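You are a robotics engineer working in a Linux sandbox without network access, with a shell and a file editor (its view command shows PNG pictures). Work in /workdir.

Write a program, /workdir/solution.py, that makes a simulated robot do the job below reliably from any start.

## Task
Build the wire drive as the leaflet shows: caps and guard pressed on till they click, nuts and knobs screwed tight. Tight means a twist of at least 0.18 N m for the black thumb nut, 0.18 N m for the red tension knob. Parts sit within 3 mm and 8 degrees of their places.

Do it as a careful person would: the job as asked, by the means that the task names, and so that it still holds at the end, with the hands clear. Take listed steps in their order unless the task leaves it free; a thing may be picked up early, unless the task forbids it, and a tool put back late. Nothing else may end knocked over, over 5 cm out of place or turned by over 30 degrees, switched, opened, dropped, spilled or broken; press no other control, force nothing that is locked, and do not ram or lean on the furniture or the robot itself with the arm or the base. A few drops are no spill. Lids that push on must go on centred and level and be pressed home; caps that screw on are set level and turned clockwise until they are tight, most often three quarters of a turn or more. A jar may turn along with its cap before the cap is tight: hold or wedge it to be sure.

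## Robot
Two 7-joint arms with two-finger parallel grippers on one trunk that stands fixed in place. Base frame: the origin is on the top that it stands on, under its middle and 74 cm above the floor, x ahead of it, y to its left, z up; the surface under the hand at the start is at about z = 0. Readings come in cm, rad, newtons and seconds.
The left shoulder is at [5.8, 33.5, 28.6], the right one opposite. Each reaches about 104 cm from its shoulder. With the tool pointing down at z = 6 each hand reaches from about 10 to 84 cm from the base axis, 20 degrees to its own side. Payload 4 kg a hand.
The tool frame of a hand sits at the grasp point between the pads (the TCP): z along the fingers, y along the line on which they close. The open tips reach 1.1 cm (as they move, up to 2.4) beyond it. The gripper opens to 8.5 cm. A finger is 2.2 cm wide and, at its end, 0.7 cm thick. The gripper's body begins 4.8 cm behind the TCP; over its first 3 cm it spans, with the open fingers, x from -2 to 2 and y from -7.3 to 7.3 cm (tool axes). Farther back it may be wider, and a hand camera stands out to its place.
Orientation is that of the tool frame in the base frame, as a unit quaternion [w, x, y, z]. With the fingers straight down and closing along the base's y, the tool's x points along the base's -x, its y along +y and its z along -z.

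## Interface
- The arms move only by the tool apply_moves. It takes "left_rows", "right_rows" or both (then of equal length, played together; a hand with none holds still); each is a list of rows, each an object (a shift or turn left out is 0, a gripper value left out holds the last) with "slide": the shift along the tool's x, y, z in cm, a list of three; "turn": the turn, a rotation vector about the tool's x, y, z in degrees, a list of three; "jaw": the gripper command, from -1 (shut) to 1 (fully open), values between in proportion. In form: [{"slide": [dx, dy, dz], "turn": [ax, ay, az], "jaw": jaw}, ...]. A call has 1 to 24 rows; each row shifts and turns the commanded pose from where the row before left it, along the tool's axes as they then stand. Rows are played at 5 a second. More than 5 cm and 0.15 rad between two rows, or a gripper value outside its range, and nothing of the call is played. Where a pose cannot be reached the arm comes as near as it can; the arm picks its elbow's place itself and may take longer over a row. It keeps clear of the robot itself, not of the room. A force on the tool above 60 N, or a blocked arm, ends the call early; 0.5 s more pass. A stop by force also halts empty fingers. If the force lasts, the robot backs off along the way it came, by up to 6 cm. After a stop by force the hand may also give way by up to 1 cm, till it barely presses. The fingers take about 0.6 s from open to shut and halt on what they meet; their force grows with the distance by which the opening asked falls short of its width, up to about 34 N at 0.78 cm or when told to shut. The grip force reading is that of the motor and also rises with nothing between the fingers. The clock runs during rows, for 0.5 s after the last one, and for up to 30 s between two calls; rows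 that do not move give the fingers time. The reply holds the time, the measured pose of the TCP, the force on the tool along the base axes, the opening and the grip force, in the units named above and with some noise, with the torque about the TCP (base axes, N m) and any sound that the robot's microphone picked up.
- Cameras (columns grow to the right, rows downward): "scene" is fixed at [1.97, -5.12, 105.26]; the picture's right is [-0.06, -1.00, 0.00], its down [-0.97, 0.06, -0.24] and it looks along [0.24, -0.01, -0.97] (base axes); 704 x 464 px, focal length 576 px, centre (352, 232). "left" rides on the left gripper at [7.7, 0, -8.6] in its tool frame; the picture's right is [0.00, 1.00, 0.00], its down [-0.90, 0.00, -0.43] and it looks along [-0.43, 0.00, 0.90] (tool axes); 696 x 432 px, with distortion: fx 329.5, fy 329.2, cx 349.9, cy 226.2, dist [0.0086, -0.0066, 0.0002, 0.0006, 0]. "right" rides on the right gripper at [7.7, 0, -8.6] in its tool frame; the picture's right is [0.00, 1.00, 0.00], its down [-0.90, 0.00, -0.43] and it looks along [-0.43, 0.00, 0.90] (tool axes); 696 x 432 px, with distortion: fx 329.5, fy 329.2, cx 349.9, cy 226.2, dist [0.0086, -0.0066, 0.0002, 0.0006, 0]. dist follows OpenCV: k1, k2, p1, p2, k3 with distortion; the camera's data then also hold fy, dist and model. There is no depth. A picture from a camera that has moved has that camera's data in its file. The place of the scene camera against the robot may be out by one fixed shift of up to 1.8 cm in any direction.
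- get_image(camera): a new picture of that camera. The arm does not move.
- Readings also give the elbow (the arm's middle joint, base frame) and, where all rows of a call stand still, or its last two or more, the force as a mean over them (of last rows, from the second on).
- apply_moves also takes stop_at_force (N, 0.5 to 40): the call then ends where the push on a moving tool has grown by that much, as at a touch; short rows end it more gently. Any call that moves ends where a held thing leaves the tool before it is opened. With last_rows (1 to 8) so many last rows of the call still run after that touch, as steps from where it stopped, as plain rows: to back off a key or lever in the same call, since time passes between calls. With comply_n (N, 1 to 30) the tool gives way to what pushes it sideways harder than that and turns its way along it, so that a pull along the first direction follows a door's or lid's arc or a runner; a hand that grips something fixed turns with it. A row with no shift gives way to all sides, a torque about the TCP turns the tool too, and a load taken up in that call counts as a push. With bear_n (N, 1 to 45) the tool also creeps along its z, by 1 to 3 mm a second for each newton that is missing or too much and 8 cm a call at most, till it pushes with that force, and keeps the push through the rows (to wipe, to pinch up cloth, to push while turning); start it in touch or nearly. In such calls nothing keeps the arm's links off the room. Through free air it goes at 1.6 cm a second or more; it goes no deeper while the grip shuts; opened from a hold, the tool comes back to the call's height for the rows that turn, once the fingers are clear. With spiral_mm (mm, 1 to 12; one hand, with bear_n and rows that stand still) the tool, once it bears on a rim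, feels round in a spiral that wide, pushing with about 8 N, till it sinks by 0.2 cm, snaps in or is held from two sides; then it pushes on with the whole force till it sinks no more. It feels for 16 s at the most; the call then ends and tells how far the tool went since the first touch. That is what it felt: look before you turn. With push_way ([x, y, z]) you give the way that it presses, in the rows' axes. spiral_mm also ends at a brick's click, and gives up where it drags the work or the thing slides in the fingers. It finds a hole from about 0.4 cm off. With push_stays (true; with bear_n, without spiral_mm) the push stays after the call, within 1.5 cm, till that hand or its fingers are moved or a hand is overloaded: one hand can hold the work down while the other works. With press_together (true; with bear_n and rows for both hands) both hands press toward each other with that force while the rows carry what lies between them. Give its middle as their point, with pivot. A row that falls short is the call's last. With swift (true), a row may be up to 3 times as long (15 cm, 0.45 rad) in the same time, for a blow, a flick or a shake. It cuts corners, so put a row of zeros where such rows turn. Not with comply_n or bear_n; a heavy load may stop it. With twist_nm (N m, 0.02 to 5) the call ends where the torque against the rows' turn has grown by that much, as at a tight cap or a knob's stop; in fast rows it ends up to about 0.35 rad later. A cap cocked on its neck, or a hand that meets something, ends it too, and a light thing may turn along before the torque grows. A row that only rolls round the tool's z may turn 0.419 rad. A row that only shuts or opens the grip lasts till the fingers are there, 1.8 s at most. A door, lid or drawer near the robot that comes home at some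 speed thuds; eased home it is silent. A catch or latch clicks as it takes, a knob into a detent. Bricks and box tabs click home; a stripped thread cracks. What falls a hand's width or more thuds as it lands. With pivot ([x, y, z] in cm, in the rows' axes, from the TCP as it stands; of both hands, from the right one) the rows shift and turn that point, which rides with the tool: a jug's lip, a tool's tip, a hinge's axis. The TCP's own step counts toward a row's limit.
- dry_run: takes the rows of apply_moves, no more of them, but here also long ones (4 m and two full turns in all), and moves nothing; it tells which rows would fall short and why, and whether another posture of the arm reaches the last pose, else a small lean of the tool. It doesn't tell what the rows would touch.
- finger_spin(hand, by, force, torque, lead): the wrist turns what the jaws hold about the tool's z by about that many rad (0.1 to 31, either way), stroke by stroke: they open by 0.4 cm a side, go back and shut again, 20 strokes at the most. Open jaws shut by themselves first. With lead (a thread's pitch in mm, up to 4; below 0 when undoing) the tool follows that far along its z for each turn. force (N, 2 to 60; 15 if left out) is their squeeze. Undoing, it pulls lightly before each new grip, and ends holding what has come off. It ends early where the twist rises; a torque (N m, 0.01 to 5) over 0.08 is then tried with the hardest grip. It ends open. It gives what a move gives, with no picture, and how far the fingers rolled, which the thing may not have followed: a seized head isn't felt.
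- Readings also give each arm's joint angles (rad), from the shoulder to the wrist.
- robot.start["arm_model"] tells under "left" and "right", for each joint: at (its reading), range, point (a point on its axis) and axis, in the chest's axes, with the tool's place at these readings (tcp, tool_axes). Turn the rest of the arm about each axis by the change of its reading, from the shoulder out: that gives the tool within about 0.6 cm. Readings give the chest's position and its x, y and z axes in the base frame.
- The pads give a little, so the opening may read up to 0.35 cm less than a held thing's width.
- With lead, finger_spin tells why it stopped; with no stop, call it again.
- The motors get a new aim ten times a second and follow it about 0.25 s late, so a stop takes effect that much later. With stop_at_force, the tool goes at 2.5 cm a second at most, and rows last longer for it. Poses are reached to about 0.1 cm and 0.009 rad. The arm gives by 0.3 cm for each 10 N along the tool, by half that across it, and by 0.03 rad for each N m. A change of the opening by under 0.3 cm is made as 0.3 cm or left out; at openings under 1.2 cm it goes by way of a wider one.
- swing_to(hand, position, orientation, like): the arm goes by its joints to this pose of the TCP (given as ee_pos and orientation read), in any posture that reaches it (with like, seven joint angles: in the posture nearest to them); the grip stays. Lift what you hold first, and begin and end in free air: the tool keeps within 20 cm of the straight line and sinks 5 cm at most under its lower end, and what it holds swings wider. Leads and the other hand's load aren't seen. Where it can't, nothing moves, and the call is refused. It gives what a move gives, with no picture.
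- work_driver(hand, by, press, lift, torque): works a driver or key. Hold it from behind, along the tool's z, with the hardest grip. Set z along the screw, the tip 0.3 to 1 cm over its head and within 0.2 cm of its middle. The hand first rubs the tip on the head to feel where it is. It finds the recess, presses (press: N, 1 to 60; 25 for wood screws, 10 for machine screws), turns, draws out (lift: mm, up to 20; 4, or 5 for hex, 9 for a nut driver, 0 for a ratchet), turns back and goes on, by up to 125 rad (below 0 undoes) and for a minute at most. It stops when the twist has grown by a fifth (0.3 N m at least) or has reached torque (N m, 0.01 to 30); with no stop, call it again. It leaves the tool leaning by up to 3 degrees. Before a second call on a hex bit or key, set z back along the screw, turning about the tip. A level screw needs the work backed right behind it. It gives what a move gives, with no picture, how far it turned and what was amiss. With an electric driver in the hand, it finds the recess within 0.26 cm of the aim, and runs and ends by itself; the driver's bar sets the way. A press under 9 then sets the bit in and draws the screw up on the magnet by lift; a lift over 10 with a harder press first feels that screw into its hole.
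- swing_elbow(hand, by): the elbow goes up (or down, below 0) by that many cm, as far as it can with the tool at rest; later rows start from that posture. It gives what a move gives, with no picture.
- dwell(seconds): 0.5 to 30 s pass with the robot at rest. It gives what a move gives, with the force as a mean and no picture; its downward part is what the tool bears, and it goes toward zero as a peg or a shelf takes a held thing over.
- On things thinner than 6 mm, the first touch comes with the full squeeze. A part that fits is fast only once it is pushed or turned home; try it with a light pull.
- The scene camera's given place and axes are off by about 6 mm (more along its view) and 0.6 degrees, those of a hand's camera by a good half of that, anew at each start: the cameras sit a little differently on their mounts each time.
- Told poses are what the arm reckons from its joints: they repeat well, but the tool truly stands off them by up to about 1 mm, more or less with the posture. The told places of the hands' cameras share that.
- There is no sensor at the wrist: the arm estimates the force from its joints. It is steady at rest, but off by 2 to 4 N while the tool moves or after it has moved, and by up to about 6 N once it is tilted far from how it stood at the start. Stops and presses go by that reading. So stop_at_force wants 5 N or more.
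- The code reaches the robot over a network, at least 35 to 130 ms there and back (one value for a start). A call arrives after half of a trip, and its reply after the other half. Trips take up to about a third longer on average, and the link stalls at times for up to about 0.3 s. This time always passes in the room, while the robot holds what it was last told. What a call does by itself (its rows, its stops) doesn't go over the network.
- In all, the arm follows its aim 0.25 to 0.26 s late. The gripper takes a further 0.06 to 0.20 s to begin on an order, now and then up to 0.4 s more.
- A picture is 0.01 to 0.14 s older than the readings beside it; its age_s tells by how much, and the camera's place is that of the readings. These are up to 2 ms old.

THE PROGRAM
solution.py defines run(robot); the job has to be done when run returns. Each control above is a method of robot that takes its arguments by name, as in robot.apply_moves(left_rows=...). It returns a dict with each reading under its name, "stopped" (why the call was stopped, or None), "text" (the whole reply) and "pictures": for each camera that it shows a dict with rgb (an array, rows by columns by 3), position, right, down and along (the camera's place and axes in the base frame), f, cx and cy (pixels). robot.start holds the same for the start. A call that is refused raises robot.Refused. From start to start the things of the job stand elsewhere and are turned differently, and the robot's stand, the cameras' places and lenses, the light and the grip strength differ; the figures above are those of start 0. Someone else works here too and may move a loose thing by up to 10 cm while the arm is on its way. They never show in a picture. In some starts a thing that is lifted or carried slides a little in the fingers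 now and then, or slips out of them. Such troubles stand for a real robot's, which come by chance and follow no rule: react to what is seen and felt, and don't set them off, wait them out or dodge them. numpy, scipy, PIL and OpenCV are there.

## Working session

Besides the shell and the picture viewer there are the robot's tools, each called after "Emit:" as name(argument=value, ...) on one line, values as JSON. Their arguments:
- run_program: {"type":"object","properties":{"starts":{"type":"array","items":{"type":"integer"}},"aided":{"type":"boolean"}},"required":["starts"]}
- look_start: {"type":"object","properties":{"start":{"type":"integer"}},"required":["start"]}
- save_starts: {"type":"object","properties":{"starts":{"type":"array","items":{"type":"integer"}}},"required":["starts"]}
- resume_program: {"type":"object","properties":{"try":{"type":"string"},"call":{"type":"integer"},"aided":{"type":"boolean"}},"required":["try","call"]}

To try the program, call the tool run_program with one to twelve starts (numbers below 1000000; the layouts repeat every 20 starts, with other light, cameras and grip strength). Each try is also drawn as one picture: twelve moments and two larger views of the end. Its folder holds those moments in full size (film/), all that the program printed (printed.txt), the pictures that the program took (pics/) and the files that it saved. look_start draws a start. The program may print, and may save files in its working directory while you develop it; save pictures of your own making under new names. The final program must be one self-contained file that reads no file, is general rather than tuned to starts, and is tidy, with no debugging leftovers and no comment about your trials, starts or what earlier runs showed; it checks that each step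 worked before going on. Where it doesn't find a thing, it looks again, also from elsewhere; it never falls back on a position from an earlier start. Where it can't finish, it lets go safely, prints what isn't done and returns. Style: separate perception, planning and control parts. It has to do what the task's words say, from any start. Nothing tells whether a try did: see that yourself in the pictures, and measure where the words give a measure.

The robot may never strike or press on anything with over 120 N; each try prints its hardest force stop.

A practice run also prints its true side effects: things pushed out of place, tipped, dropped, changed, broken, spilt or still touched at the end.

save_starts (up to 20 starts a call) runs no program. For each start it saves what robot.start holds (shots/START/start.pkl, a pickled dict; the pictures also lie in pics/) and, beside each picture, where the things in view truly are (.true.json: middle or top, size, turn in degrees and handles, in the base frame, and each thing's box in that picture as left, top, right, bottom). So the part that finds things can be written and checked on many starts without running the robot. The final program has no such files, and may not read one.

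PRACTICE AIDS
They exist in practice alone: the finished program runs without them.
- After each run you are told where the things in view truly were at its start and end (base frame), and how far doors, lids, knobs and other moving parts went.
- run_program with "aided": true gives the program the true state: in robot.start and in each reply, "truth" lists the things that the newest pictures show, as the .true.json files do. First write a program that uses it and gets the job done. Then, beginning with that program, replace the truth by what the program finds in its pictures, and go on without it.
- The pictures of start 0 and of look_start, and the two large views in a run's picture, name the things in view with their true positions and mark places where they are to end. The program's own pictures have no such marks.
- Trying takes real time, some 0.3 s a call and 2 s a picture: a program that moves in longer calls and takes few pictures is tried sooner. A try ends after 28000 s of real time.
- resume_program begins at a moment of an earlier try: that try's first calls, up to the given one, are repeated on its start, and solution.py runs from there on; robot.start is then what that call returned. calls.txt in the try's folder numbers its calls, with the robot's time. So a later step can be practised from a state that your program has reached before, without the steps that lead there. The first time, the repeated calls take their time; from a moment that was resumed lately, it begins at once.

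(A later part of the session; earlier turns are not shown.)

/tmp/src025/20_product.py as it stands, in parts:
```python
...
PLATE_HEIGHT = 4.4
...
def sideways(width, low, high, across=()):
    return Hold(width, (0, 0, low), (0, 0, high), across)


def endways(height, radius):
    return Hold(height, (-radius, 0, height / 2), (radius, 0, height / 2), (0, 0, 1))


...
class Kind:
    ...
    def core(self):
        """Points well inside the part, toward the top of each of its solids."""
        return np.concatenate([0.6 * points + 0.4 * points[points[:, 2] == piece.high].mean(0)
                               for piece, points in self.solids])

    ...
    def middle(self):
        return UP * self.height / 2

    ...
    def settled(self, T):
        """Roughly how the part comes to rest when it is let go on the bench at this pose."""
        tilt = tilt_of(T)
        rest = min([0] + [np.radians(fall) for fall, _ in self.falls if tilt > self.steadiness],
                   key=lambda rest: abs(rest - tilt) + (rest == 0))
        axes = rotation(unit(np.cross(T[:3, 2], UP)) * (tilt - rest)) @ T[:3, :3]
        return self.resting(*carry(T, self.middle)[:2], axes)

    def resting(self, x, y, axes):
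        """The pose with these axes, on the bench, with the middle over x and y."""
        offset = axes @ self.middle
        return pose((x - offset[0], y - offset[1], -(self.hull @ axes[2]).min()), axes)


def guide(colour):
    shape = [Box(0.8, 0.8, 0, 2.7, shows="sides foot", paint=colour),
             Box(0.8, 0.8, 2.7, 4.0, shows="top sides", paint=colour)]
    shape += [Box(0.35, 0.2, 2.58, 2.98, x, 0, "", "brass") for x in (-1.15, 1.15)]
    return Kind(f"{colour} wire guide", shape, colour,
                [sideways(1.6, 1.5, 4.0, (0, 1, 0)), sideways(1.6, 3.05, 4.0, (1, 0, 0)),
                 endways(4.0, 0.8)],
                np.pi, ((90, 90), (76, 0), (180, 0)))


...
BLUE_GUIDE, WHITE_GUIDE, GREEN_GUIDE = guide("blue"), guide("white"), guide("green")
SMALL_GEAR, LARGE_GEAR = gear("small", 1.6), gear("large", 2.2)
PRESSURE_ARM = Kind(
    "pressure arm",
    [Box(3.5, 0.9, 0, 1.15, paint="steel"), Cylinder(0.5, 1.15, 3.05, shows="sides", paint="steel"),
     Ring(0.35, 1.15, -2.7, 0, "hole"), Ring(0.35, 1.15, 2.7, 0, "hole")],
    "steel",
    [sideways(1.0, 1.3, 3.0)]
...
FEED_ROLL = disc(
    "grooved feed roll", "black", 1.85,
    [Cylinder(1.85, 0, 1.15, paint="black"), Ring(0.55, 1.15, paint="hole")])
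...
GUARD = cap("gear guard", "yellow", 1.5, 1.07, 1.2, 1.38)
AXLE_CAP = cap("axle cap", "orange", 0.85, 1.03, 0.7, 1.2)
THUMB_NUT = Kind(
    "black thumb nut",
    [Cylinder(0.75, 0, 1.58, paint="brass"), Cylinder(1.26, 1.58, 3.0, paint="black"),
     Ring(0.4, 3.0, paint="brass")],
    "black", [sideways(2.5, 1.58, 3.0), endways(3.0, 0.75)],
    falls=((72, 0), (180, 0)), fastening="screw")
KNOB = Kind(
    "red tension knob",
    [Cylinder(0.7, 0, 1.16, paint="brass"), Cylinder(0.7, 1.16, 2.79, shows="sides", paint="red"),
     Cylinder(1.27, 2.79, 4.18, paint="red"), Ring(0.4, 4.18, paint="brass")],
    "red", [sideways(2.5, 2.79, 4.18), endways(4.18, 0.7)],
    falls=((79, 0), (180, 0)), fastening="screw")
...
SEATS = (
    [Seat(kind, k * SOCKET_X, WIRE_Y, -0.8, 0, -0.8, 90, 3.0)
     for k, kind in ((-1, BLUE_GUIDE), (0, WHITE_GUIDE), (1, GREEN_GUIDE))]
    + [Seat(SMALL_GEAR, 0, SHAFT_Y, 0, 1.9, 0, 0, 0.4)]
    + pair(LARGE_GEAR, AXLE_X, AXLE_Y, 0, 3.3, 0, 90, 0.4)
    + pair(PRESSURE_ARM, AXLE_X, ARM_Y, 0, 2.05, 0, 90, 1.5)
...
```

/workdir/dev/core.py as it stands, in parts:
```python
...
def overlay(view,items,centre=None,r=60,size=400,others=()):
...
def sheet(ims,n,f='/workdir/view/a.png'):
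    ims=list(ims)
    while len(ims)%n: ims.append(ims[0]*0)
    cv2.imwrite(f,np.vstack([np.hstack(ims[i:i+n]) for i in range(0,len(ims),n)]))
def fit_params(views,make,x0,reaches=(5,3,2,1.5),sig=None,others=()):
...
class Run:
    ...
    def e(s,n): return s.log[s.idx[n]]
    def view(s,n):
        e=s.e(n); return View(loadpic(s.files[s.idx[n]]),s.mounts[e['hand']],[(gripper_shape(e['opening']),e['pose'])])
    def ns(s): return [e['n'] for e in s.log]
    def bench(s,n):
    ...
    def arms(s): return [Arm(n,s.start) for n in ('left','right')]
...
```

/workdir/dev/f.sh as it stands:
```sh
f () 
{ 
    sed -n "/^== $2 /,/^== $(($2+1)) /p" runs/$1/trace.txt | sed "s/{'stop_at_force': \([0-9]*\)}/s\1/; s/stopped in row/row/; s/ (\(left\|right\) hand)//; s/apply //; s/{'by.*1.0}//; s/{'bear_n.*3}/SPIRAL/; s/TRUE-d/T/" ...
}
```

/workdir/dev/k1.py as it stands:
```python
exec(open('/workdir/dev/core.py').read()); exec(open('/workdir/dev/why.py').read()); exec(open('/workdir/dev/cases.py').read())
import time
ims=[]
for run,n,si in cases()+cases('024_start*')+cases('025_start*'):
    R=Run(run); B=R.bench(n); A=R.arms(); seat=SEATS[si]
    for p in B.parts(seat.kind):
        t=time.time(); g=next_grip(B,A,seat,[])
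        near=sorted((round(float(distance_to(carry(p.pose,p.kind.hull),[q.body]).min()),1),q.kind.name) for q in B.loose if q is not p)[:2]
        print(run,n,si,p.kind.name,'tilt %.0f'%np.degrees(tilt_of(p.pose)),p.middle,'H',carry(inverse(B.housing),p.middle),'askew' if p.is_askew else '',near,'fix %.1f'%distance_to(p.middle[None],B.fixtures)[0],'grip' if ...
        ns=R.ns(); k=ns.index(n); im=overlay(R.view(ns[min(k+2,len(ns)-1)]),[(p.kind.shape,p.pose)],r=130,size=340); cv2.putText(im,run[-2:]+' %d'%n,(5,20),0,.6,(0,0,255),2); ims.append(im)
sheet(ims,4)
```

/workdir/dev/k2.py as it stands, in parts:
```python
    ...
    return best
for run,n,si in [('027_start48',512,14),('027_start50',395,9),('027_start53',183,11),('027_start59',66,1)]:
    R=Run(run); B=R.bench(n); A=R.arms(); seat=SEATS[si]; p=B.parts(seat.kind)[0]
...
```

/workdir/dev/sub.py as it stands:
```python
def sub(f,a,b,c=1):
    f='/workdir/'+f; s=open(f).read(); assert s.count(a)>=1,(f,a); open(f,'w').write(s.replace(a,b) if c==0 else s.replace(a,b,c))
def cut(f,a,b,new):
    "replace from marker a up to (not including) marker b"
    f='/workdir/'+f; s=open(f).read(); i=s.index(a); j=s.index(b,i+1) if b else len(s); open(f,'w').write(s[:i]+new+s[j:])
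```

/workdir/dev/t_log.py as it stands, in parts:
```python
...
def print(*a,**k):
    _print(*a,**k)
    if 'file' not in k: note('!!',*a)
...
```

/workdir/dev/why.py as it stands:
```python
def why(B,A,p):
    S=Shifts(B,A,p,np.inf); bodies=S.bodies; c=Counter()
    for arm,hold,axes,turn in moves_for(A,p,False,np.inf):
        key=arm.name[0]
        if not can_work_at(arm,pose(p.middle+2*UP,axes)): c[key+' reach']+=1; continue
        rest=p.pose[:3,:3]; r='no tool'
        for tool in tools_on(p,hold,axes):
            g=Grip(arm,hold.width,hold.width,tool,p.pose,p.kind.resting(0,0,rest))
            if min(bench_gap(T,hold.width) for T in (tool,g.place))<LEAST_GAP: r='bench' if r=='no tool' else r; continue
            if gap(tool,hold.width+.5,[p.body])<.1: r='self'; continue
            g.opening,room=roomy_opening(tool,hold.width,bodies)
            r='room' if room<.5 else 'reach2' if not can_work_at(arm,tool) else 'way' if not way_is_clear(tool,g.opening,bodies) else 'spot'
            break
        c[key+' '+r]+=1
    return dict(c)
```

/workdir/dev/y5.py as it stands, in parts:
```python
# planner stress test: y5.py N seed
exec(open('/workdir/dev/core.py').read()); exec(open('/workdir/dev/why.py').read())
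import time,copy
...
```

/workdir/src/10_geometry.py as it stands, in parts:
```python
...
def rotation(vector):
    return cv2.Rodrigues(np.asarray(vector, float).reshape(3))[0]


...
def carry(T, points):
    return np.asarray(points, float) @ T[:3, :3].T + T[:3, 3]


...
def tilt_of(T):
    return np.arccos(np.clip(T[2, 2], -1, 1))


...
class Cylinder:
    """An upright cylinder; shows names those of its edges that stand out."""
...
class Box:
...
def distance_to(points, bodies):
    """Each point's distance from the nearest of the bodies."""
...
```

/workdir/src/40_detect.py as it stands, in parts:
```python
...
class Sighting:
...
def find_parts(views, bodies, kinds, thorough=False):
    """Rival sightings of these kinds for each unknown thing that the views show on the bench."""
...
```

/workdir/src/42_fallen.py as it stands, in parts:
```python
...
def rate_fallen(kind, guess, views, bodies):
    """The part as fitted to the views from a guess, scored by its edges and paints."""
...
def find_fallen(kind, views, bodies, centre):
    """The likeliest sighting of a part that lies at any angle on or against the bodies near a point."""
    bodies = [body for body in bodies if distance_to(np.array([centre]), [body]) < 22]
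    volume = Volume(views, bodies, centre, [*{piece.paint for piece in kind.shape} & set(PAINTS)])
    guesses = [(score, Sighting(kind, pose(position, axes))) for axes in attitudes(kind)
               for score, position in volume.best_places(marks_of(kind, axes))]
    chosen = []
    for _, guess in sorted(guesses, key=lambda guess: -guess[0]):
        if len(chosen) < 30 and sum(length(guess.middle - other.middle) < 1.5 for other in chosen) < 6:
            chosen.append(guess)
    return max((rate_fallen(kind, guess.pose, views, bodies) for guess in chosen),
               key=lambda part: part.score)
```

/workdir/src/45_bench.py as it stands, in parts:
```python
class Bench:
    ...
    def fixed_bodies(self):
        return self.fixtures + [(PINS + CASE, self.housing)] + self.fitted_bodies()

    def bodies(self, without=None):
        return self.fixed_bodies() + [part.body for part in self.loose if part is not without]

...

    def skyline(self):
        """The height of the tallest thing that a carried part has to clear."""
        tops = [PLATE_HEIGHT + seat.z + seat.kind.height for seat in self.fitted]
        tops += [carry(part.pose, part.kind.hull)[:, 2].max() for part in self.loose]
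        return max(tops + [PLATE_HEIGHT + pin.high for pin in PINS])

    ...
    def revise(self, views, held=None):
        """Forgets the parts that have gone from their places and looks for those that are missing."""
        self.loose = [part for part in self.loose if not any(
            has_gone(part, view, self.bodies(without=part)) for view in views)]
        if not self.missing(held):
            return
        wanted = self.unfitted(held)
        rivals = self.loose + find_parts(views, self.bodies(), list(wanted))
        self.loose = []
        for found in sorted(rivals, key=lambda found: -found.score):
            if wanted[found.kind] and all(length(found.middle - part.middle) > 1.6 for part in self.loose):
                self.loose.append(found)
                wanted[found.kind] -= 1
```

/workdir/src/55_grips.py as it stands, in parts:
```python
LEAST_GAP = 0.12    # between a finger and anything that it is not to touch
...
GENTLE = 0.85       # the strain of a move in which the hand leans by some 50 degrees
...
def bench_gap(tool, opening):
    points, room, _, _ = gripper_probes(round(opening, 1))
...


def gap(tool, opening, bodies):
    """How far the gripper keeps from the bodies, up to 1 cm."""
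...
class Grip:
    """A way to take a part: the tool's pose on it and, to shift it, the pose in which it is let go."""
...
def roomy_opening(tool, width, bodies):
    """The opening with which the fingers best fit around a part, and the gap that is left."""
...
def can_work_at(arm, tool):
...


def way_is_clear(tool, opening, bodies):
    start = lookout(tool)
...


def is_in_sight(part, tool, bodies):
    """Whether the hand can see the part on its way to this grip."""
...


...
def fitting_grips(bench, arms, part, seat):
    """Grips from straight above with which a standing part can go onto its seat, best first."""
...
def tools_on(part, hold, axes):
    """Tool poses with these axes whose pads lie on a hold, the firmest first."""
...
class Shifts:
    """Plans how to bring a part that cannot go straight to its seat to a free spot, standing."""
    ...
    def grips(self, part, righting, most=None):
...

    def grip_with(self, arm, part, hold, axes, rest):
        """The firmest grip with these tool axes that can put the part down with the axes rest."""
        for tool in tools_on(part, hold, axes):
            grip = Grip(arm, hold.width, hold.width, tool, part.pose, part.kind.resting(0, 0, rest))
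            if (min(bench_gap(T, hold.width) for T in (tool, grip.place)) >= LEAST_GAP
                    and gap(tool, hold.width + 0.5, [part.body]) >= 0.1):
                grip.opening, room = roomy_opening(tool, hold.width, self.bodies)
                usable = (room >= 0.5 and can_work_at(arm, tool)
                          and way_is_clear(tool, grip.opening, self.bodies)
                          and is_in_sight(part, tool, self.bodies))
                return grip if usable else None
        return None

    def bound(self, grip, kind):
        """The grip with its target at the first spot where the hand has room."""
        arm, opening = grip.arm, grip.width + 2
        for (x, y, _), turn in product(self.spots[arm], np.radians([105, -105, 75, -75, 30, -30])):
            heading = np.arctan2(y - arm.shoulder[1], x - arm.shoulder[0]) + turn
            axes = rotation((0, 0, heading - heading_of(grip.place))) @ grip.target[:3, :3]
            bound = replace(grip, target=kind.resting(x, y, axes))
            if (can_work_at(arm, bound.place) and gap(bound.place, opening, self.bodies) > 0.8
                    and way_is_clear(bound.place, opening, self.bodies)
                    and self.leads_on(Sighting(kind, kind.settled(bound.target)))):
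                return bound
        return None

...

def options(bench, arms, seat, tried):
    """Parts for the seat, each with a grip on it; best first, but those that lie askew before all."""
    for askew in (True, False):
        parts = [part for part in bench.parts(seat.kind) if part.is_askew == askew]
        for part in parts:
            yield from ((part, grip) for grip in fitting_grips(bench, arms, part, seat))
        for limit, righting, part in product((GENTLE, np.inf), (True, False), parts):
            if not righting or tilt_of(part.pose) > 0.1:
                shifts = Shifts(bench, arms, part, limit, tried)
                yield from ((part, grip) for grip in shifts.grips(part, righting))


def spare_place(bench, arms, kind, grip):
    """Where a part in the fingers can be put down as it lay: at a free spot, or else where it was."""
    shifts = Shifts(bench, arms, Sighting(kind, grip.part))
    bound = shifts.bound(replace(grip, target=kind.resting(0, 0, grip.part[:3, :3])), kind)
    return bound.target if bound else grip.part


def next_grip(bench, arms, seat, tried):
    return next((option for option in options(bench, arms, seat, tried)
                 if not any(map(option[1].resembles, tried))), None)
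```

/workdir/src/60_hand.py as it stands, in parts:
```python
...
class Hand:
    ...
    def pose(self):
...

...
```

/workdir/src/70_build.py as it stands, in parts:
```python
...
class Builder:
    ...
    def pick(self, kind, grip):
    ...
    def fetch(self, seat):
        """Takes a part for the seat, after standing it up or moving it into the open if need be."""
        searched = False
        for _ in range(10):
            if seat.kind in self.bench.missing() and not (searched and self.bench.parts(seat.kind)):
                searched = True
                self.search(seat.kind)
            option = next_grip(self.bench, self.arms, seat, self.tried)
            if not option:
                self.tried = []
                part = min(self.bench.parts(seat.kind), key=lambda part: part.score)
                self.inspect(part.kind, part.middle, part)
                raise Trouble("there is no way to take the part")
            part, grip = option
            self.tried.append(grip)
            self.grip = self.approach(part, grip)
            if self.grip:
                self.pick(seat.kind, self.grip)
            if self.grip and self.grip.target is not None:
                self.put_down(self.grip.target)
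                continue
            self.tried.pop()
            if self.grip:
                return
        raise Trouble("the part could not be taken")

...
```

View /workdir/view/a.png

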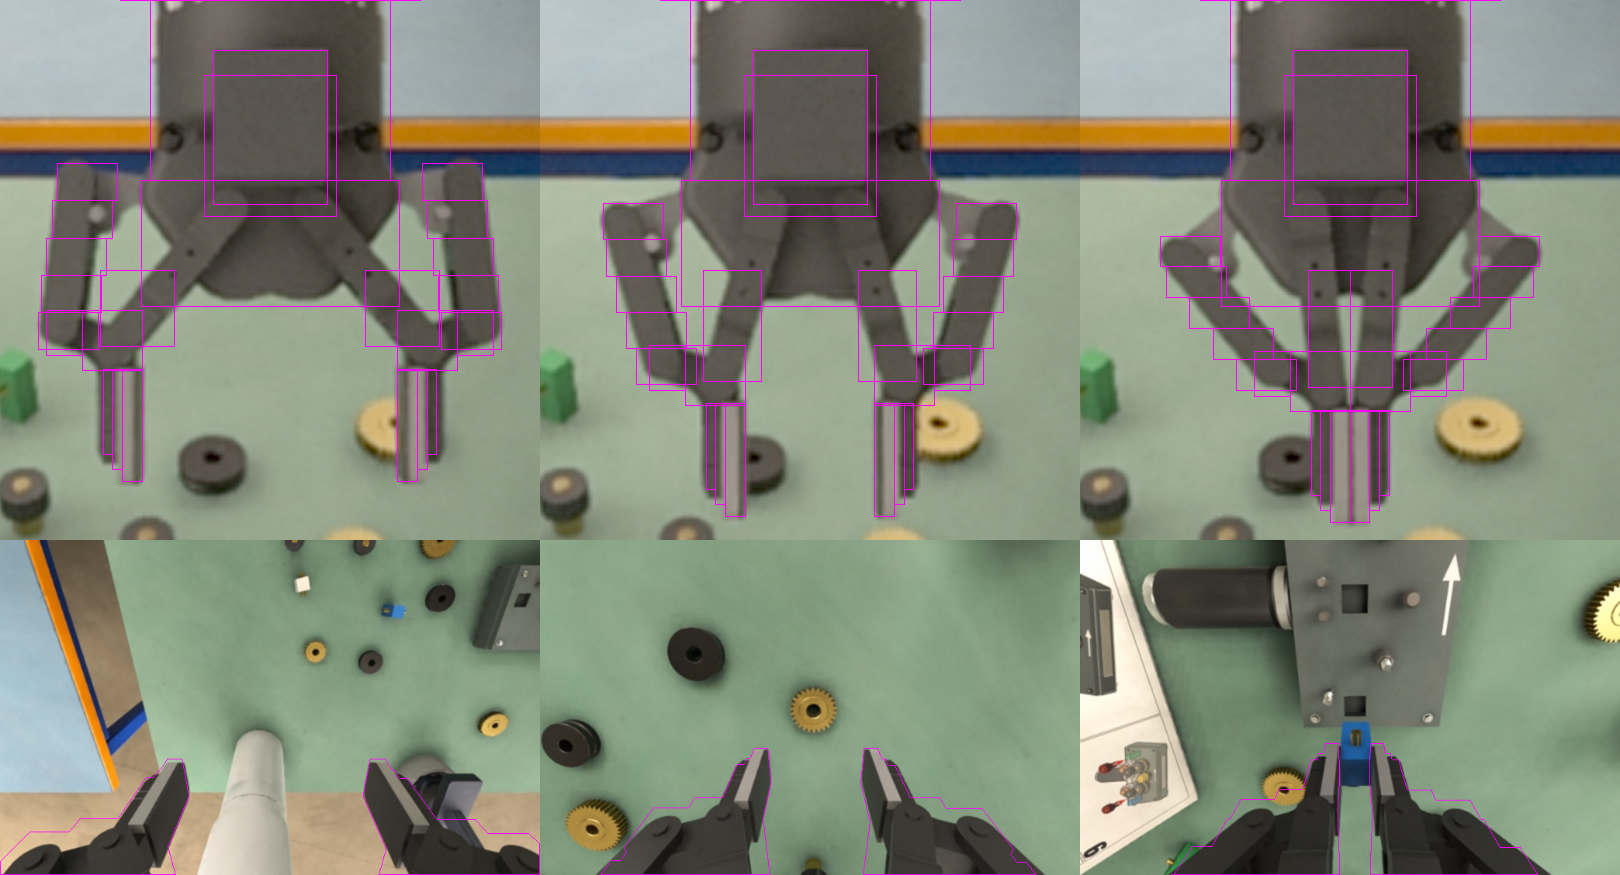

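```bash
cd /workdir; grep -n "CASE\|HOUSING" src/*.py | cut -c1-160; cat > dev/k4.py <<'E'
exec(open('/workdir/dev/core.py').read())
ims=[]
for run,n in (('027_start53',183),('027_start50',395),('027_start48',512)):
    R=Run(run); ns=R.ns(); k=ns.index(n); V=[R.view(m) for m in ns[k:k+5]]; H=R.e(n)['housing']
    def make(x): return [Cylinder(x[0],x[1],x[2],shows='sides'),Cylinder(x[5],x[2],x[6],shows='top')],H@pose((x[3],0,x[4]),rotation((-np.pi/2,0,0)))
    x,res=fit_params(V,make,[2,6.5,14.5,0,-2.2,1.8,15.6],reaches=(8,5,3,2,1.5),sig=[1,.01,.01,1,1,1,1])
    print(x,res); sh,T=make(x)
    ims+=[overlay(v,[(sh,T)],centre=carry(H,(0,10,-2)),r=110,size=400) for v in V[::2]]
sheet(ims,3)
E
python3 dev/k4.py; cat dev/y5.py
```

```text
src/20_product.py:22:CASE = [Box(9.3, 5.4, -PLATE_HEIGHT, 0, shows=""),
src/20_product.py:24:HOUSING = [PLATE, ARROW] + SOCKETS + PINS + CASE
src/35_fit.py:106:    shape = HOUSING + [displaced(piece, seat.x, seat.y, seat.z)
src/35_fit.py:123:        edges = Edges(view, HOUSING, seen_at, spacing=0.25)
src/45_bench.py:17:        return self.fixtures + [(PINS + CASE, self.housing)] + self.fitted_bodies()
[ 1.977  6.5   14.5    0.019 -2.066  1.55  15.21 ] 0.2645537318638058
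[ 1.937  6.5   14.5    0.088 -1.777  1.385 15.205] 0.38787808725204825
[ 1.959  6.5   14.5    0.033 -2.037  1.491 15.168] 0.3208085630401156
# planner stress test: y5.py N seed
exec(open('/workdir/dev/core.py').read()); exec(open('/workdir/dev/why.py').read())
import time,copy
rng=np.random.default_rng(int(sys.argv[2])); runs=[Run(r[5:]) for r in sorted(glob.glob('runs/019*')+glob.glob('runs/020_start1*'))]
def solve_chain(B,A,seat,p):
    for k in range(5):
        keep=B.loose; B.loose=[q for q in keep if q.kind is not p.kind or q is p]
        B.bodies=lambda without=None:B.fixed_bodies()+[q.body for q in keep if q is not without]
        o=next_grip(B,A,seat,[]); B.loose=keep; del B.bodies
        if not o: return -1,p
        if o[1].target is None: return k,p
        B.loose.remove(p); p=Sighting(p.kind,p.kind.settled(o[1].target)); B.loose.append(p)
    return -2,p
res=[]; fails=[]; t0=time.time()
for i in range(int(sys.argv[1])):
    R=runs[rng.integers(len(runs))]; A=R.arms(); n=[n for n in R.ns() if R.e(n)['housing'] is not None and not R.e(n)['load']]; n=n[rng.integers(len(n))]
    B=R.bench(n)
    if len(B.fitted)>=len(SEATS): continue
    seat=SEATS[len(B.fitted)]; ps=[q for q in B.loose if q.kind is seat.kind]
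    if not ps: continue
    old=ps[0]; B.loose.remove(old); k=seat.kind
    for _ in range(100):
        rests=[(0,0)]+list(k.falls); tilt,side=rests[rng.integers(len(rests))] if rng.random()<.5 else rests[1 if k is KNOB else 0]
        ax=rotation((0,0,rng.uniform(0,6.3)))@rotation((0,np.radians(tilt),0))@rotation((0,0,np.radians(side)))
        c=old.middle[:2] if rng.random()<.6 else old.middle[:2]+rng.random()*(B.housing[:2,3]-old.middle[:2])
        a=rng.uniform(0,6.3); c=c+rng.uniform(0,10)*np.array([np.cos(a),np.sin(a)])
        p=Sighting(k,k.resting(*c,ax))
        if distance_to(carry(p.pose,k.hull),B.bodies()).min()>.3 and c[0]>0: break
    t1=time.time(); B.loose.append(p); r,q=solve_chain(B,A,seat,p); res.append(r)
    if r<0 or time.time()-t1>15:
        d=[distance_to(carry(q.pose,k.hull),b).min() for b in (B.fixtures[:3],B.fixtures[3:],B.fixed_bodies()[len(B.fixtures):],[x.body for x in B.loose if x is not q])]
        fails.append((R.d,n,KINDS.index(k),p.pose))
        print(r,'%.0fs'%(time.time()-t1),k.name[-10:],tilt,side,np.round(q.middle[:2]),'*' if q is not p else '','col/leaf/hous/part',np.round(np.minimum(d,9),1),why(B,A,q) if len(sys.argv)>3 else '')
print(Counter(res),'%.2fs each'%((time.time()-t0)/len(res))); pickle.dump(fails,open('dev/fails%s.pkl'%sys.argv[2],'wb'))
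```

```bash
cd /workdir; cat > /tmp/e.py <<'E'
exec(open('/workdir/dev/sub.py').read())
f='src/20_product.py'
cut(f,'CASE = [','HOUSING = ','''MOTOR = [Box(2.03 * np.cos(a), 4.95, -2.07 - 2.03 * np.sin(b), -2.07 + 2.03 * np.sin(b), 0, 10.35, "")
         for a, b in np.radians([(0, 22), (22, 45), (45, 68), (68, 90)])]
CASE = [Box(9.3, 5.4, -PLATE_HEIGHT, 0, shows="")] + MOTOR
''')
sub(f,'''                 endways(4.0, 0.8)],''','''                 sideways(1.6, 0, 2.5, (1, 0, 0)), endways(4.0, 0.8)],''')
f='src/55_grips.py'
cut(f,'    def grip_with(self','    def bound(','''    def grip_with(self, arm, part, hold, axes, rest):
        """The firmest grip with these tool axes that can put the part down with the axes rest."""
        for tool in tools_on(part, hold, axes):
            grip = Grip(arm, hold.width, hold.width, tool, part.pose, part.kind.resting(0, 0, rest))
            if (min(bench_gap(T, hold.width) for T in (tool, grip.place)) < LEAST_GAP
                    or gap(tool, hold.width + 0.5, [part.body]) < 0.1):
                continue
            grip.opening, room = roomy_opening(tool, hold.width, self.bodies)
            if room < -0.4:
                break
            if room >= 0.45:
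                usable = (can_work_at(arm, tool) and way_is_clear(tool, grip.opening, self.bodies)
                          and is_in_sight(part, tool, self.bodies))
                return grip if usable else None
        return None

''')
cut(f,'def options(','def spare_place','''def options(bench, arms, seat, tried):
    """Parts to take, each with a grip on it; best first.

    A part that lies askew comes before its twin, as it may be in the way. Last
    come the neighbours that hem a part in, to be moved aside.
    """
    def shifts(part, limit, righting):
        if not righting or tilt_of(part.pose) > 0.1:
            for grip in Shifts(bench, arms, part, limit, tried).grips(part, righting):
                yield part, grip

    for askew in (True, False):
        parts = [part for part in bench.parts(seat.kind) if part.is_askew == askew]
        for part in parts:
            yield from ((part, grip) for grip in fitting_grips(bench, arms, part, seat))
        for limit, righting, part in product((GENTLE, np.inf), (True, False), parts):
            yield from shifts(part, limit, righting)
    for part in bench.parts(seat.kind):
        for neighbour in bench.neighbours(part):
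            yield from shifts(neighbour, np.inf, False)


''')
f='src/45_bench.py'
sub(f,'''    def skyline(self):''','''    def neighbours(self, part):
        """The loose parts close to this one, the nearest first."""
        def spacing(other):
            return distance_to(carry(part.pose, part.kind.hull), [other.body]).min()

        return sorted((other for other in self.loose if other is not part and spacing(other) < 2.5),
                      key=spacing)

    def skyline(self):''')
sub(f,'''        rivals = self.loose + find_parts(views, self.bodies(), list(wanted))
''','''        rivals = self.loose + [found for found in find_parts(views, self.bodies(), list(wanted))
                               if distance_to(found.middle[None], self.fixed_bodies()) > 0]
''')
f='src/42_fallen.py'
cut(f,'    return max((rate_fallen',None,'''    best = max((rate_fallen(kind, guess.pose, views, bodies) for guess in chosen),
               key=lambda part: part.score)
    flipped = best.pose @ pose(2 * kind.middle, rotation((np.pi, 0, 0)))
    return max(best, rate_fallen(kind, flipped, views, bodies), key=lambda part: part.score)
''')
f='src/70_build.py'
sub(f,'self.pick(seat.kind, self.grip)','self.pick(part.kind, self.grip)')
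E
python3 /tmp/e.py; export OMP_NUM_THREADS=1 OPENBLAS_NUM_THREADS=1; sed -i "s/print('    ',why(B,A,p))/g or print('    ',why(B,A,p))/" dev/k1.py; timeout 550 python3 dev/k1.py | cut -c1-200
```

```text
027_start48 512 14 axle cap tilt 169 [48.012 -4.095  0.666] H [ 3.103 16.419 -3.771] askew [(16.4, 'black thumb nut'), (17.2, 'red tension knob')] fix 3.6 None 64s
     {'r room': 330, 'l room': 311, 'r reach': 143, 'r spot': 10, 'l spot': 7, 'l reach': 176, 'l bench': 10, 'r bench': 21}
027_start49 317 12 gear guard tilt 90 [ 39.937 -27.989   1.499] H [17.068  8.289 -2.881]  [(3.9, 'axle cap'), (7.0, 'red tension knob')] fix 10.5 grip 0s
027_start49 466 14 axle cap tilt 180 [ 40.253 -28.232   0.6  ] H [17.315  8.6   -3.778]  [(7.5, 'red tension knob'), (9.5, 'red tension knob')] fix 10.1 grip 50s
027_start50 301 7 pressure arm tilt 115 [  9.095 -31.745   1.082] H [ 25.747 -22.532  -3.338]  [(8.0, 'red tension knob'), (10.9, 'axle cap')] fix -1.1 None 0s
     {'r reach': 269, 'r self': 7, 'r bench': 14, 'r room': 4}
027_start50 395 9 grooved feed roll tilt 0 [42.584 -2.274  0.575] H [-3.68  10.966 -3.803]  [(16.0, 'gear guard'), (22.8, 'axle cap')] fix 12.0 grip 0s
027_start53 183 11 pressure roll tilt 0 [ 42.638 -19.744   0.56 ] H [ 3.609 11.123 -3.883]  [(17.7, 'red tension knob'), (18.0, 'black thumb nut')] fix 9.2 grip 0s
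027_start57 173 7 pressure arm tilt 115 [  8.373 -31.795   1.082] H [ 15.868 -23.218  -3.359]  [(12.1, 'pressure roll'), (18.0, 'axle cap')] fix -1.1 None 0s
     {'r reach': 274, 'r self': 5, 'r bench': 11, 'r room': 4}
027_start58 522 14 axle cap tilt 179 [ 39.325 -16.109   4.925] H [0.12  7.652 0.471] askew [(22.8, 'red tension knob'), (33.7, 'black thumb nut')] fix 15.6 grip 155s
027_start59 66 1 white wire guide tilt 90 [37.759 17.889  0.8  ] H [-13.837   6.168  -3.577]  [(0.1, 'grooved feed roll'), (6.4, 'large gear')] fix 16.8 grip 0s
025_start43 32 0 blue wire guide tilt 0 [16.829 34.75   2.   ] H [-40.769 -14.784  -2.404]  [(6.1, 'white wire guide'), (10.9, 'grooved feed roll')] fix 6.3 grip 0s
```

```bash
cd /workdir; export OMP_NUM_THREADS=1 OPENBLAS_NUM_THREADS=1; cat > dev/k5.py <<'E'
exec(open('/workdir/dev/core.py').read())
import time
R=Run('027_start49'); B=R.bench(466); A=R.arms()
for kind in (AXLE_CAP,GUARD,THUMB_NUT,KNOB,BLUE_GUIDE,SMALL_GEAR,LARGE_GEAR,FEED_ROLL,PRESSURE_ARM):
  seat=next(s for s in SEATS if s.kind is kind)
  for tilt,side in kind.falls:
    out=[]
    for yaw in (0.3,2.,3.9):
        p=Sighting(kind,kind.resting(40,-30,rotation((0,0,yaw))@rotation((0,np.radians(tilt),0))@rotation((0,0,np.radians(side))))); s=''
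        for k in range(4):
            B.loose=[p]; t=time.time(); o=next_grip(B,A,seat,[]); dt=time.time()-t
            if not o: s+=' NONE %.0fs'%dt; break
            g=o[1]
            if g.target is None: break
            ln=lambda T:np.degrees(np.arctan2(T[2,0],-T[2,2]))
            s+=' [w%.1f %.0f>%.0f t%.0f %.0fs]'%(g.width,ln(g.tool),ln(g.place),np.degrees(tilt_of(g.target)),dt); p=Sighting(kind,kind.settled(g.target))
        out.append(s)
    print(kind.name[-9:],tilt,side,' |'.join(out),flush=True)
E
timeout 570 python3 dev/k5.py
```

```text
axle cap 90 0  [w1.7 -15>59 t16 10s] | [w1.7 -10>64 t16 10s] | [w1.7 -10>64 t16 11s]
axle cap 180 0  [w1.7 -20>61 t99 51s] [w1.7 -10>64 t16 9s] | [w1.7 -20>61 t99 48s] [w1.7 -10>64 t16 9s] | [w1.7 -20>61 t99 48s] [w1.7 -10>64 t16 9s]
ear guard 90 0  [w3.0 5>5 t90 0s] [w3.0 -40>50 t0 0s] | [w3.0 5>5 t90 0s] [w3.0 -40>50 t0 0s] | [w3.0 5>5 t90 0s] [w3.0 -40>50 t0 0s]
ear guard 180 0  [w3.0 -40>50 t90 0s] [w3.0 -40>50 t0 0s] | [w3.0 50>-40 t90 0s] [w3.0 -40>50 t0 0s] | [w3.0 -40>50 t90 0s] [w3.0 -40>50 t0 0s]
thumb nut 72 0  [w2.5 5>5 t72 0s] [w2.5 -30>42 t0 0s] | [w2.5 35>-37 t0 0s] | [w2.5 5>5 t72 0s] [w2.5 -30>42 t0 0s]
thumb nut 180 0  [w2.5 -40>50 t90 0s] [w2.5 -30>42 t0 0s] | [w2.5 50>-40 t90 0s] [w2.5 -30>42 t0 0s] | [w2.5 -40>50 t90 0s] [w2.5 -30>42 t0 0s]
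sion knob 79 0  [w2.5 5>5 t79 0s] [w2.5 -35>44 t0 0s] | [w2.5 5>5 t79 0s] [w2.5 -35>44 t0 0s] | [w2.5 5>5 t79 0s] [w2.5 -35>44 t0 0s]
sion knob 180 0  [w2.5 -40>50 t90 0s] [w2.5 45>-34 t0 0s] | [w2.5 50>-40 t90 0s] [w2.5 -30>49 t0 0s] | [w2.5 -40>50 t90 0s] [w2.5 45>-34 t0 0s]
ire guide 90 90  [w1.6 5>5 t90 0s] [w1.6 -40>50 t0 0s] | [w1.6 5>5 t90 0s] [w1.6 50>-40 t0 0s] | [w1.6 5>5 t90 0s] [w1.6 50>-40 t0 0s]
ire guide 76 0  [w1.6 5>5 t76 0s] [w1.6 -30>46 t0 0s] | [w1.6 5>5 t76 0s] [w1.6 45>-31 t0 0s] | [w1.6 5>5 t76 0s] [w1.6 45>-31 t0 0s]
ire guide 180 0  [w1.6 -40>50 t90 0s] [w1.6 -40>50 t0 0s] | [w1.6 -40>50 t90 0s] [w1.6 50>-40 t0 0s] | [w1.6 -40>50 t90 0s] [w1.6 -40>50 t0 0s]
mall gear 90 0  [w3.2 5>5 t90 0s] [w3.2 -40>50 t0 0s] | [w3.2 5>5 t90 0s] [w3.2 -40>50 t0 0s] | [w3.2 5>5 t90 0s] [w3.2 -40>50 t0 0s]
arge gear 90 0  [w4.4 5>5 t90 0s] [w4.4 -40>50 t0 0s] | [w4.4 5>5 t90 0s] [w4.4 -40>50 t0 0s] | [w4.4 5>5 t90 0s] [w4.4 -40>50 t0 0s]
feed roll 90 0  [w3.7 5>5 t90 0s] [w3.7 -40>50 t0 0s] | [w3.7 5>5 t90 0s] [w3.7 -40>50 t0 0s] | [w3.7 5>5 t90 0s] [w3.7 -40>50 t0 0s]
ssure arm 90 90  [w1.0 5>5 t90 0s] [w1.0 -40>50 t0 0s] | [w1.0 5>5 t90 0s] [w1.0 -40>50 t0 0s] | [w1.0 5>5 t90 0s] [w1.0 -40>50 t0 0s]
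ssure arm 115 90  [w1.0 -5>20 t90 0s] [w1.0 -40>50 t0 0s] | [w1.0 -5>20 t90 0s] [w1.0 -40>50 t0 0s] | [w1.0 -5>20 t90 0s] [w1.0 -40>50 t0 0s]
```

```bash
cd /workdir; . dev/f.sh; W=170 f 027_start49 13 400 | grep -v "^ #" | head -30; W=170 f 027_start49 14 400 | grep -v "^ #" | head -24;  W=170 f 027_start58 14 900 | grep -v "^ #\|truth" | head -60
```

```text
== 13 axle cap cpu 135
  grip ('axle cap [ 41.88 -33.5    0.6 ] 0.55', 'right', 'direct', 'open 3.3', 'lean 0')
  seen axle cap [ 41.78 -33.56   0.6 ] 0.83 [-0.11 -0.06  0.  ] T [ 0.02  0.06 -0.  ] tilt 0
DROP axle cap [-3.7   3.19  7.43]
!! axle cap: let go for practice
- recover
  truth [([0.3, 6.2, 0.6], 180)]
  housing [0.06 0.01 0.03] -0.04
  onseat [-0.    0.01 -0.11] tilt 0.8 0.00 T [ 3.03 -3.85 -2.32] tilt 180
  truth [([0.3, 6.2, 0.6], 180)]
  truth [([0.3, 6.2, 0.6], 180)]
  fallen axle cap*177 [ 37.77 -11.15   4.97] 0.96 askew [0.21 6.14 0.6 ] T [ 0.03 -0.05  0.03] tilt 180
  grip ('axle cap*177 [ 37.77 -11.15   4.97] 0.96', 'right', 'shift', 'open 2.7', 'lean -15')
  seen axle cap*177 [ 37.78 -11.19   4.97] 0.93 [ 0.01 -0.04  0.  ] T [ 0.02 -0.01  0.03] tilt 180
- put_down
  held [-0.07  0.01 -0.  ] [ 0. -0. -0.] 0.75 T [-0.04 -0.07  0.06] tilt 110
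    part at [17.67  8.3  -3.36]
  grip ('axle cap [ 24.65 -29.57   0.6 ] 0.64', 'right', 'shift', 'open 3.3', 'lean -15')
  seen axle cap [ 24.6  -29.56   0.6 ] 0.94 [-0.05  0.    0.  ] T [15.4   1.16  0.3 ] tilt 90
- put_down
  held [ 0.    0.05 -0.  ] [ 0. -0. -0.] 0.96 T [-4.04 -8.36 -4.69] tilt 90
    part at [ 9.06 12.41 -4.4 ]
  grip ('axle cap [ 44.06 -19.98   0.6 ] 1.00', 'right', 'direct', 'open 3.3', 'lean 0')
  seen axle cap [ 44.1 -20.    0.6] 0.85 [ 0.03 -0.01  0.  ] T [-4.1 -8.4  0.3] tilt 90
- insert
  held [-0.06 -0.02 -0.  ] [-0. -0.  0.] 0.88 T [  5.26 -21.07  -8.22] tilt 90
  housing [-0.05 -0.02  0.01] -0.04
    part at [-3.59  3.12  2.59]
  housing [0.07 0.02 0.03] 0.06
  onseat [-0.   -0.01  0.16] tilt 0.4 0.86 T [  5.22 -21.05  -6.74] tilt 90
== 14 axle cap cpu 192
  grip ('axle cap*90 [ 40.   -28.03   0.85] 1.00', 'right', 'shift', 'open 3.3', 'lean -25')
  seen axle cap [ 39.95 -28.81   0.6 ] 0.84 [-0.05 -0.78 -0.25] T [0.05 0.41 0.3 ] tilt 90
  grip ('axle cap [ 39.95 -28.81   0.6 ] 1.00', 'right', 'direct', 'open 3.3', 'lean 0')
  seen axle cap*90 [ 39.94 -28.42   0.83] 0.61 [-0.01  0.39  0.23] T [0.06 0.02 0.07] tilt 90
  grip ('axle cap*90 [ 39.94 -28.42   0.83] 1.00', 'right', 'shift', 'open 3.3', 'lean -25')
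  seen axle cap*90 [ 39.95 -28.52   0.83] 0.88 [ 0.01 -0.09  0.  ] T [0.05 0.12 0.07] tilt 90
- put_down
  held [-0.05  0.01 -0.  ] [ 0. -0.  0.] 0.67 T [-0.03 -0.08 -0.1 ] tilt 163
    part at [17.24  8.52 -4.12]
  grip ('axle cap [ 40.11 -28.     0.6 ] 1.00', 'right', 'direct', 'open 3.3', 'lean 0')
  seen axle cap*180 [ 40.25 -28.23   0.6 ] 0.95 [ 0.15 -0.23  0.  ] T [ 0.05  0.03 -0.  ] tilt 180
  grip None
  fallen axle cap*11 [ 40.22 -28.23   0.93] 0.74 askew [17.32  8.57 -3.45] T [ 0.08  0.03 -0.33] tilt 180
!! axle cap: there is no way to take the part
- recover
  grip ('axle cap*11 [ 40.22 -28.23   0.93] 0.74', 'right', 'shift', 'open 3.3', 'lean 0')
  seen axle cap*11 [ 40.26 -28.24   0.93] 0.61 [ 0.04 -0.    0.  ] T [ 0.04  0.04 -0.33] tilt 180
- put_down
  held [ 0.2  -0.01  0.  ] [-0. -0. -0.] 0.53 T [ 0.14 -0.06 -0.36] tilt 170
    part at [17.05  8.46 -3.91]
  grip ('axle cap [ 40.11 -27.96   0.6 ] 1.00', 'right', 'direct', 'open 3.3', 'lean 0')
  seen axle cap*180 [ 40.12 -28.02   0.6 ] 0.97 [ 0.   -0.06  0.  ] T [-0.02  0.02 -0.  ] tilt 180
  grip None
== 14 axle cap cpu 393
  grip None
  fallen axle cap [ 39.32 -16.1    5.15] 0.81 askew [0.12 7.65 0.69] T [-4.52  3.8   2.35] tilt 0
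!! axle cap: there is no way to take the part
- recover
  grip ('axle cap [ 39.32 -16.1    5.15] 0.81', 'right', 'shift', 'open 2.7', 'lean 5')
  seen axle cap [ 39.31 -16.12   5.15] 0.69 [-0.01 -0.01  0.  ] T [-4.51  3.82  2.35] tilt 0
- put_down
  held [0.02 0.03 0.  ] [0. 0. 0.] 0.71 T [-0.09  0.08 -0.19] tilt 180
    part at [20.03 12.35 -4.3 ]
  grip ('axle cap [ 44.05 -36.01   0.6 ] 1.00', 'right', 'direct', 'open 3.3', 'lean 0')
  seen axle cap*180 [ 44.03 -36.03   0.6 ] 0.93 [-0.02 -0.02  0.  ] T [-9.23 23.73  6.9 ] tilt 0
  grip ('axle cap*180 [ 44.03 -36.03   0.6 ] 1.00', 'right', 'shift', 'open 2.7', 'lean -20')
  seen axle cap*180 [ 44.06 -36.03   0.6 ] 0.96 [ 0.03 -0.01  0.  ] T [-9.26 23.73  6.9 ] tilt 0
- put_down
  held [-0.13  0.04 -0.  ] [-0. -0.  0.] 0.79 T [-9.22 23.68  1.74] tilt 0
    part at [20.68 12.4  -3.61]
  grip ('axle cap*90 [ 44.   -36.08   0.85] 1.00', 'right', 'shift', 'open 3.3', 'lean -25')
  seen axle cap [ 44.06 -36.68   0.6 ] 0.85 [ 0.07 -0.6  -0.25] T [-0.06  0.38  0.2 ] tilt 90
  grip ('axle cap [ 44.06 -36.68   0.6 ] 1.00', 'right', 'direct', 'open 3.3', 'lean 0')
  seen axle cap*90 [ 44.01 -36.31   0.83] 0.83 [-0.05  0.37  0.23] T [-9.21 24.01  6.67] tilt 0
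  grip ('axle cap*90 [ 44.01 -36.31   0.83] 1.00', 'right', 'shift', 'open 3.3', 'lean -25')
  seen axle cap [ 44.06 -36.72   0.6 ] 0.83 [ 0.05 -0.41 -0.23] T [-0.06  0.42  0.2 ] tilt 90
  grip ('axle cap [ 44.06 -36.72   0.6 ] 1.00', 'right', 'direct', 'open 3.3', 'lean 0')
  seen axle cap*90 [ 44.03 -36.31   0.83] 0.83 [-0.03  0.41  0.23] T [-9.23 24.01  6.67] tilt 0
  grip ('axle cap*90 [ 44.03 -36.31   0.83] 1.00', 'right', 'shift', 'open 3.3', 'lean -25')
  seen axle cap [ 44.07 -36.71   0.6 ] 0.84 [ 0.04 -0.4  -0.23] T [-0.07  0.41  0.2 ] tilt 90
  grip ('axle cap [ 44.07 -36.71   0.6 ] 1.00', 'right', 'direct', 'open 3.3', 'lean 0')
  seen axle cap*90 [ 44.02 -36.32   0.83] 0.79 [-0.04  0.39  0.23] T [-9.22 24.02  6.67] tilt 0
  grip ('axle cap*90 [ 44.02 -36.32   0.83] 1.00', 'right', 'shift', 'open 3.3', 'lean -25')
  seen axle cap [ 44.09 -36.73   0.6 ] 0.80 [ 0.07 -0.41 -0.23] T [-0.09  0.43  0.2 ] tilt 90
!! axle cap: the part could not be taken
- recover
  grip ('axle cap [ 44.09 -36.73   0.6 ] 1.00', 'right', 'direct', 'open 3.3', 'lean 0')
  seen axle cap*90 [ 44.02 -36.31   0.83] 0.88 [-0.08  0.43  0.23] T [-9.22 24.01  6.67] tilt 0
  grip ('axle cap*90 [ 44.02 -36.31   0.83] 1.00', 'right', 'shift', 'open 3.3', 'lean -25')
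  seen axle cap [ 44.08 -36.74   0.6 ] 0.83 [ 0.06 -0.43 -0.23] T [-0.08  0.44  0.2 ] tilt 90
  grip ('axle cap [ 44.08 -36.74   0.6 ] 1.00', 'right', 'direct', 'open 3.3', 'lean 0')
  seen axle cap*90 [ 44.01 -36.3    0.83] 0.79 [-0.07  0.43  0.23] T [-9.21 24.    6.67] tilt 0
  grip ('axle cap*90 [ 44.01 -36.3    0.83] 1.00', 'right', 'shift', 'open 3.3', 'lean -25')
  seen axle cap [ 44.06 -36.69   0.6 ] 0.81 [ 0.06 -0.39 -0.23] T [-0.06  0.39  0.2 ] tilt 90
  grip ('axle cap [ 44.06 -36.69   0.6 ] 1.00', 'right', 'direct', 'open 3.3', 'lean 0')
  seen axle cap*90 [ 43.98 -36.27   0.83] 0.82 [-0.08  0.42  0.23] T [-9.18 23.97  6.67] tilt 0
  grip ('axle cap*90 [ 43.98 -36.27   0.83] 1.00', 'right', 'shift', 'open 3.3', 'lean -25')
  seen axle cap [ 44.08 -36.71   0.6 ] 0.80 [ 0.1  -0.44 -0.23] T [-0.08  0.41  0.2 ] tilt 90
  grip ('axle cap [ 44.08 -36.71   0.6 ] 1.00', 'right', 'direct', 'open 3.3', 'lean 0')
  seen axle cap*90 [ 44.   -36.3    0.83] 0.83 [-0.09  0.41  0.23] T [-9.2  24.    6.67] tilt 0
  grip ('axle cap*90 [ 44.   -36.3    0.83] 1.00', 'right', 'shift', 'open 3.3', 'lean -25')
  seen axle cap [ 44.07 -36.7    0.6 ] 0.84 [ 0.07 -0.4  -0.23] T [-0.07  0.4   0.2 ] tilt 90
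  grip ('axle cap [ 44.07 -36.7    0.6 ] 1.00', 'right', 'direct', 'open 3.3', 'lean 0')
  seen axle cap*90 [ 44.02 -36.3    0.83] 0.86 [-0.05  0.4   0.23] T [-9.22 24.    6.67] tilt 0
  grip ('axle cap*90 [ 44.02 -36.3    0.83] 1.00', 'right', 'shift', 'open 3.3', 'lean -25')
  seen axle cap [ 44.09 -36.73   0.6 ] 0.85 [ 0.07 -0.42 -0.23] T [-0.09  0.43  0.2 ] tilt 90
!! axle cap: the part could not be taken
- recover
  grip ('axle cap [ 44.09 -36.73   0.6 ] 1.00', 'right', 'direct', 'open 3.3', 'lean 0')
  seen axle cap*90 [ 44.01 -36.3    0.83] 0.80 [-0.09  0.42  0.23] T [-9.21 24.    6.67] tilt 0
  grip ('axle cap*90 [ 44.01 -36.3    0.83] 1.00', 'right', 'shift', 'open 3.3', 'lean -25')
  seen axle cap [ 44.07 -36.71   0.6 ] 0.82 [ 0.06 -0.4  -0.23] T [-0.07  0.41  0.2 ] tilt 90
  grip ('axle cap [ 44.07 -36.71   0.6 ] 1.00', 'right', 'direct', 'open 3.3', 'lean 0')
```

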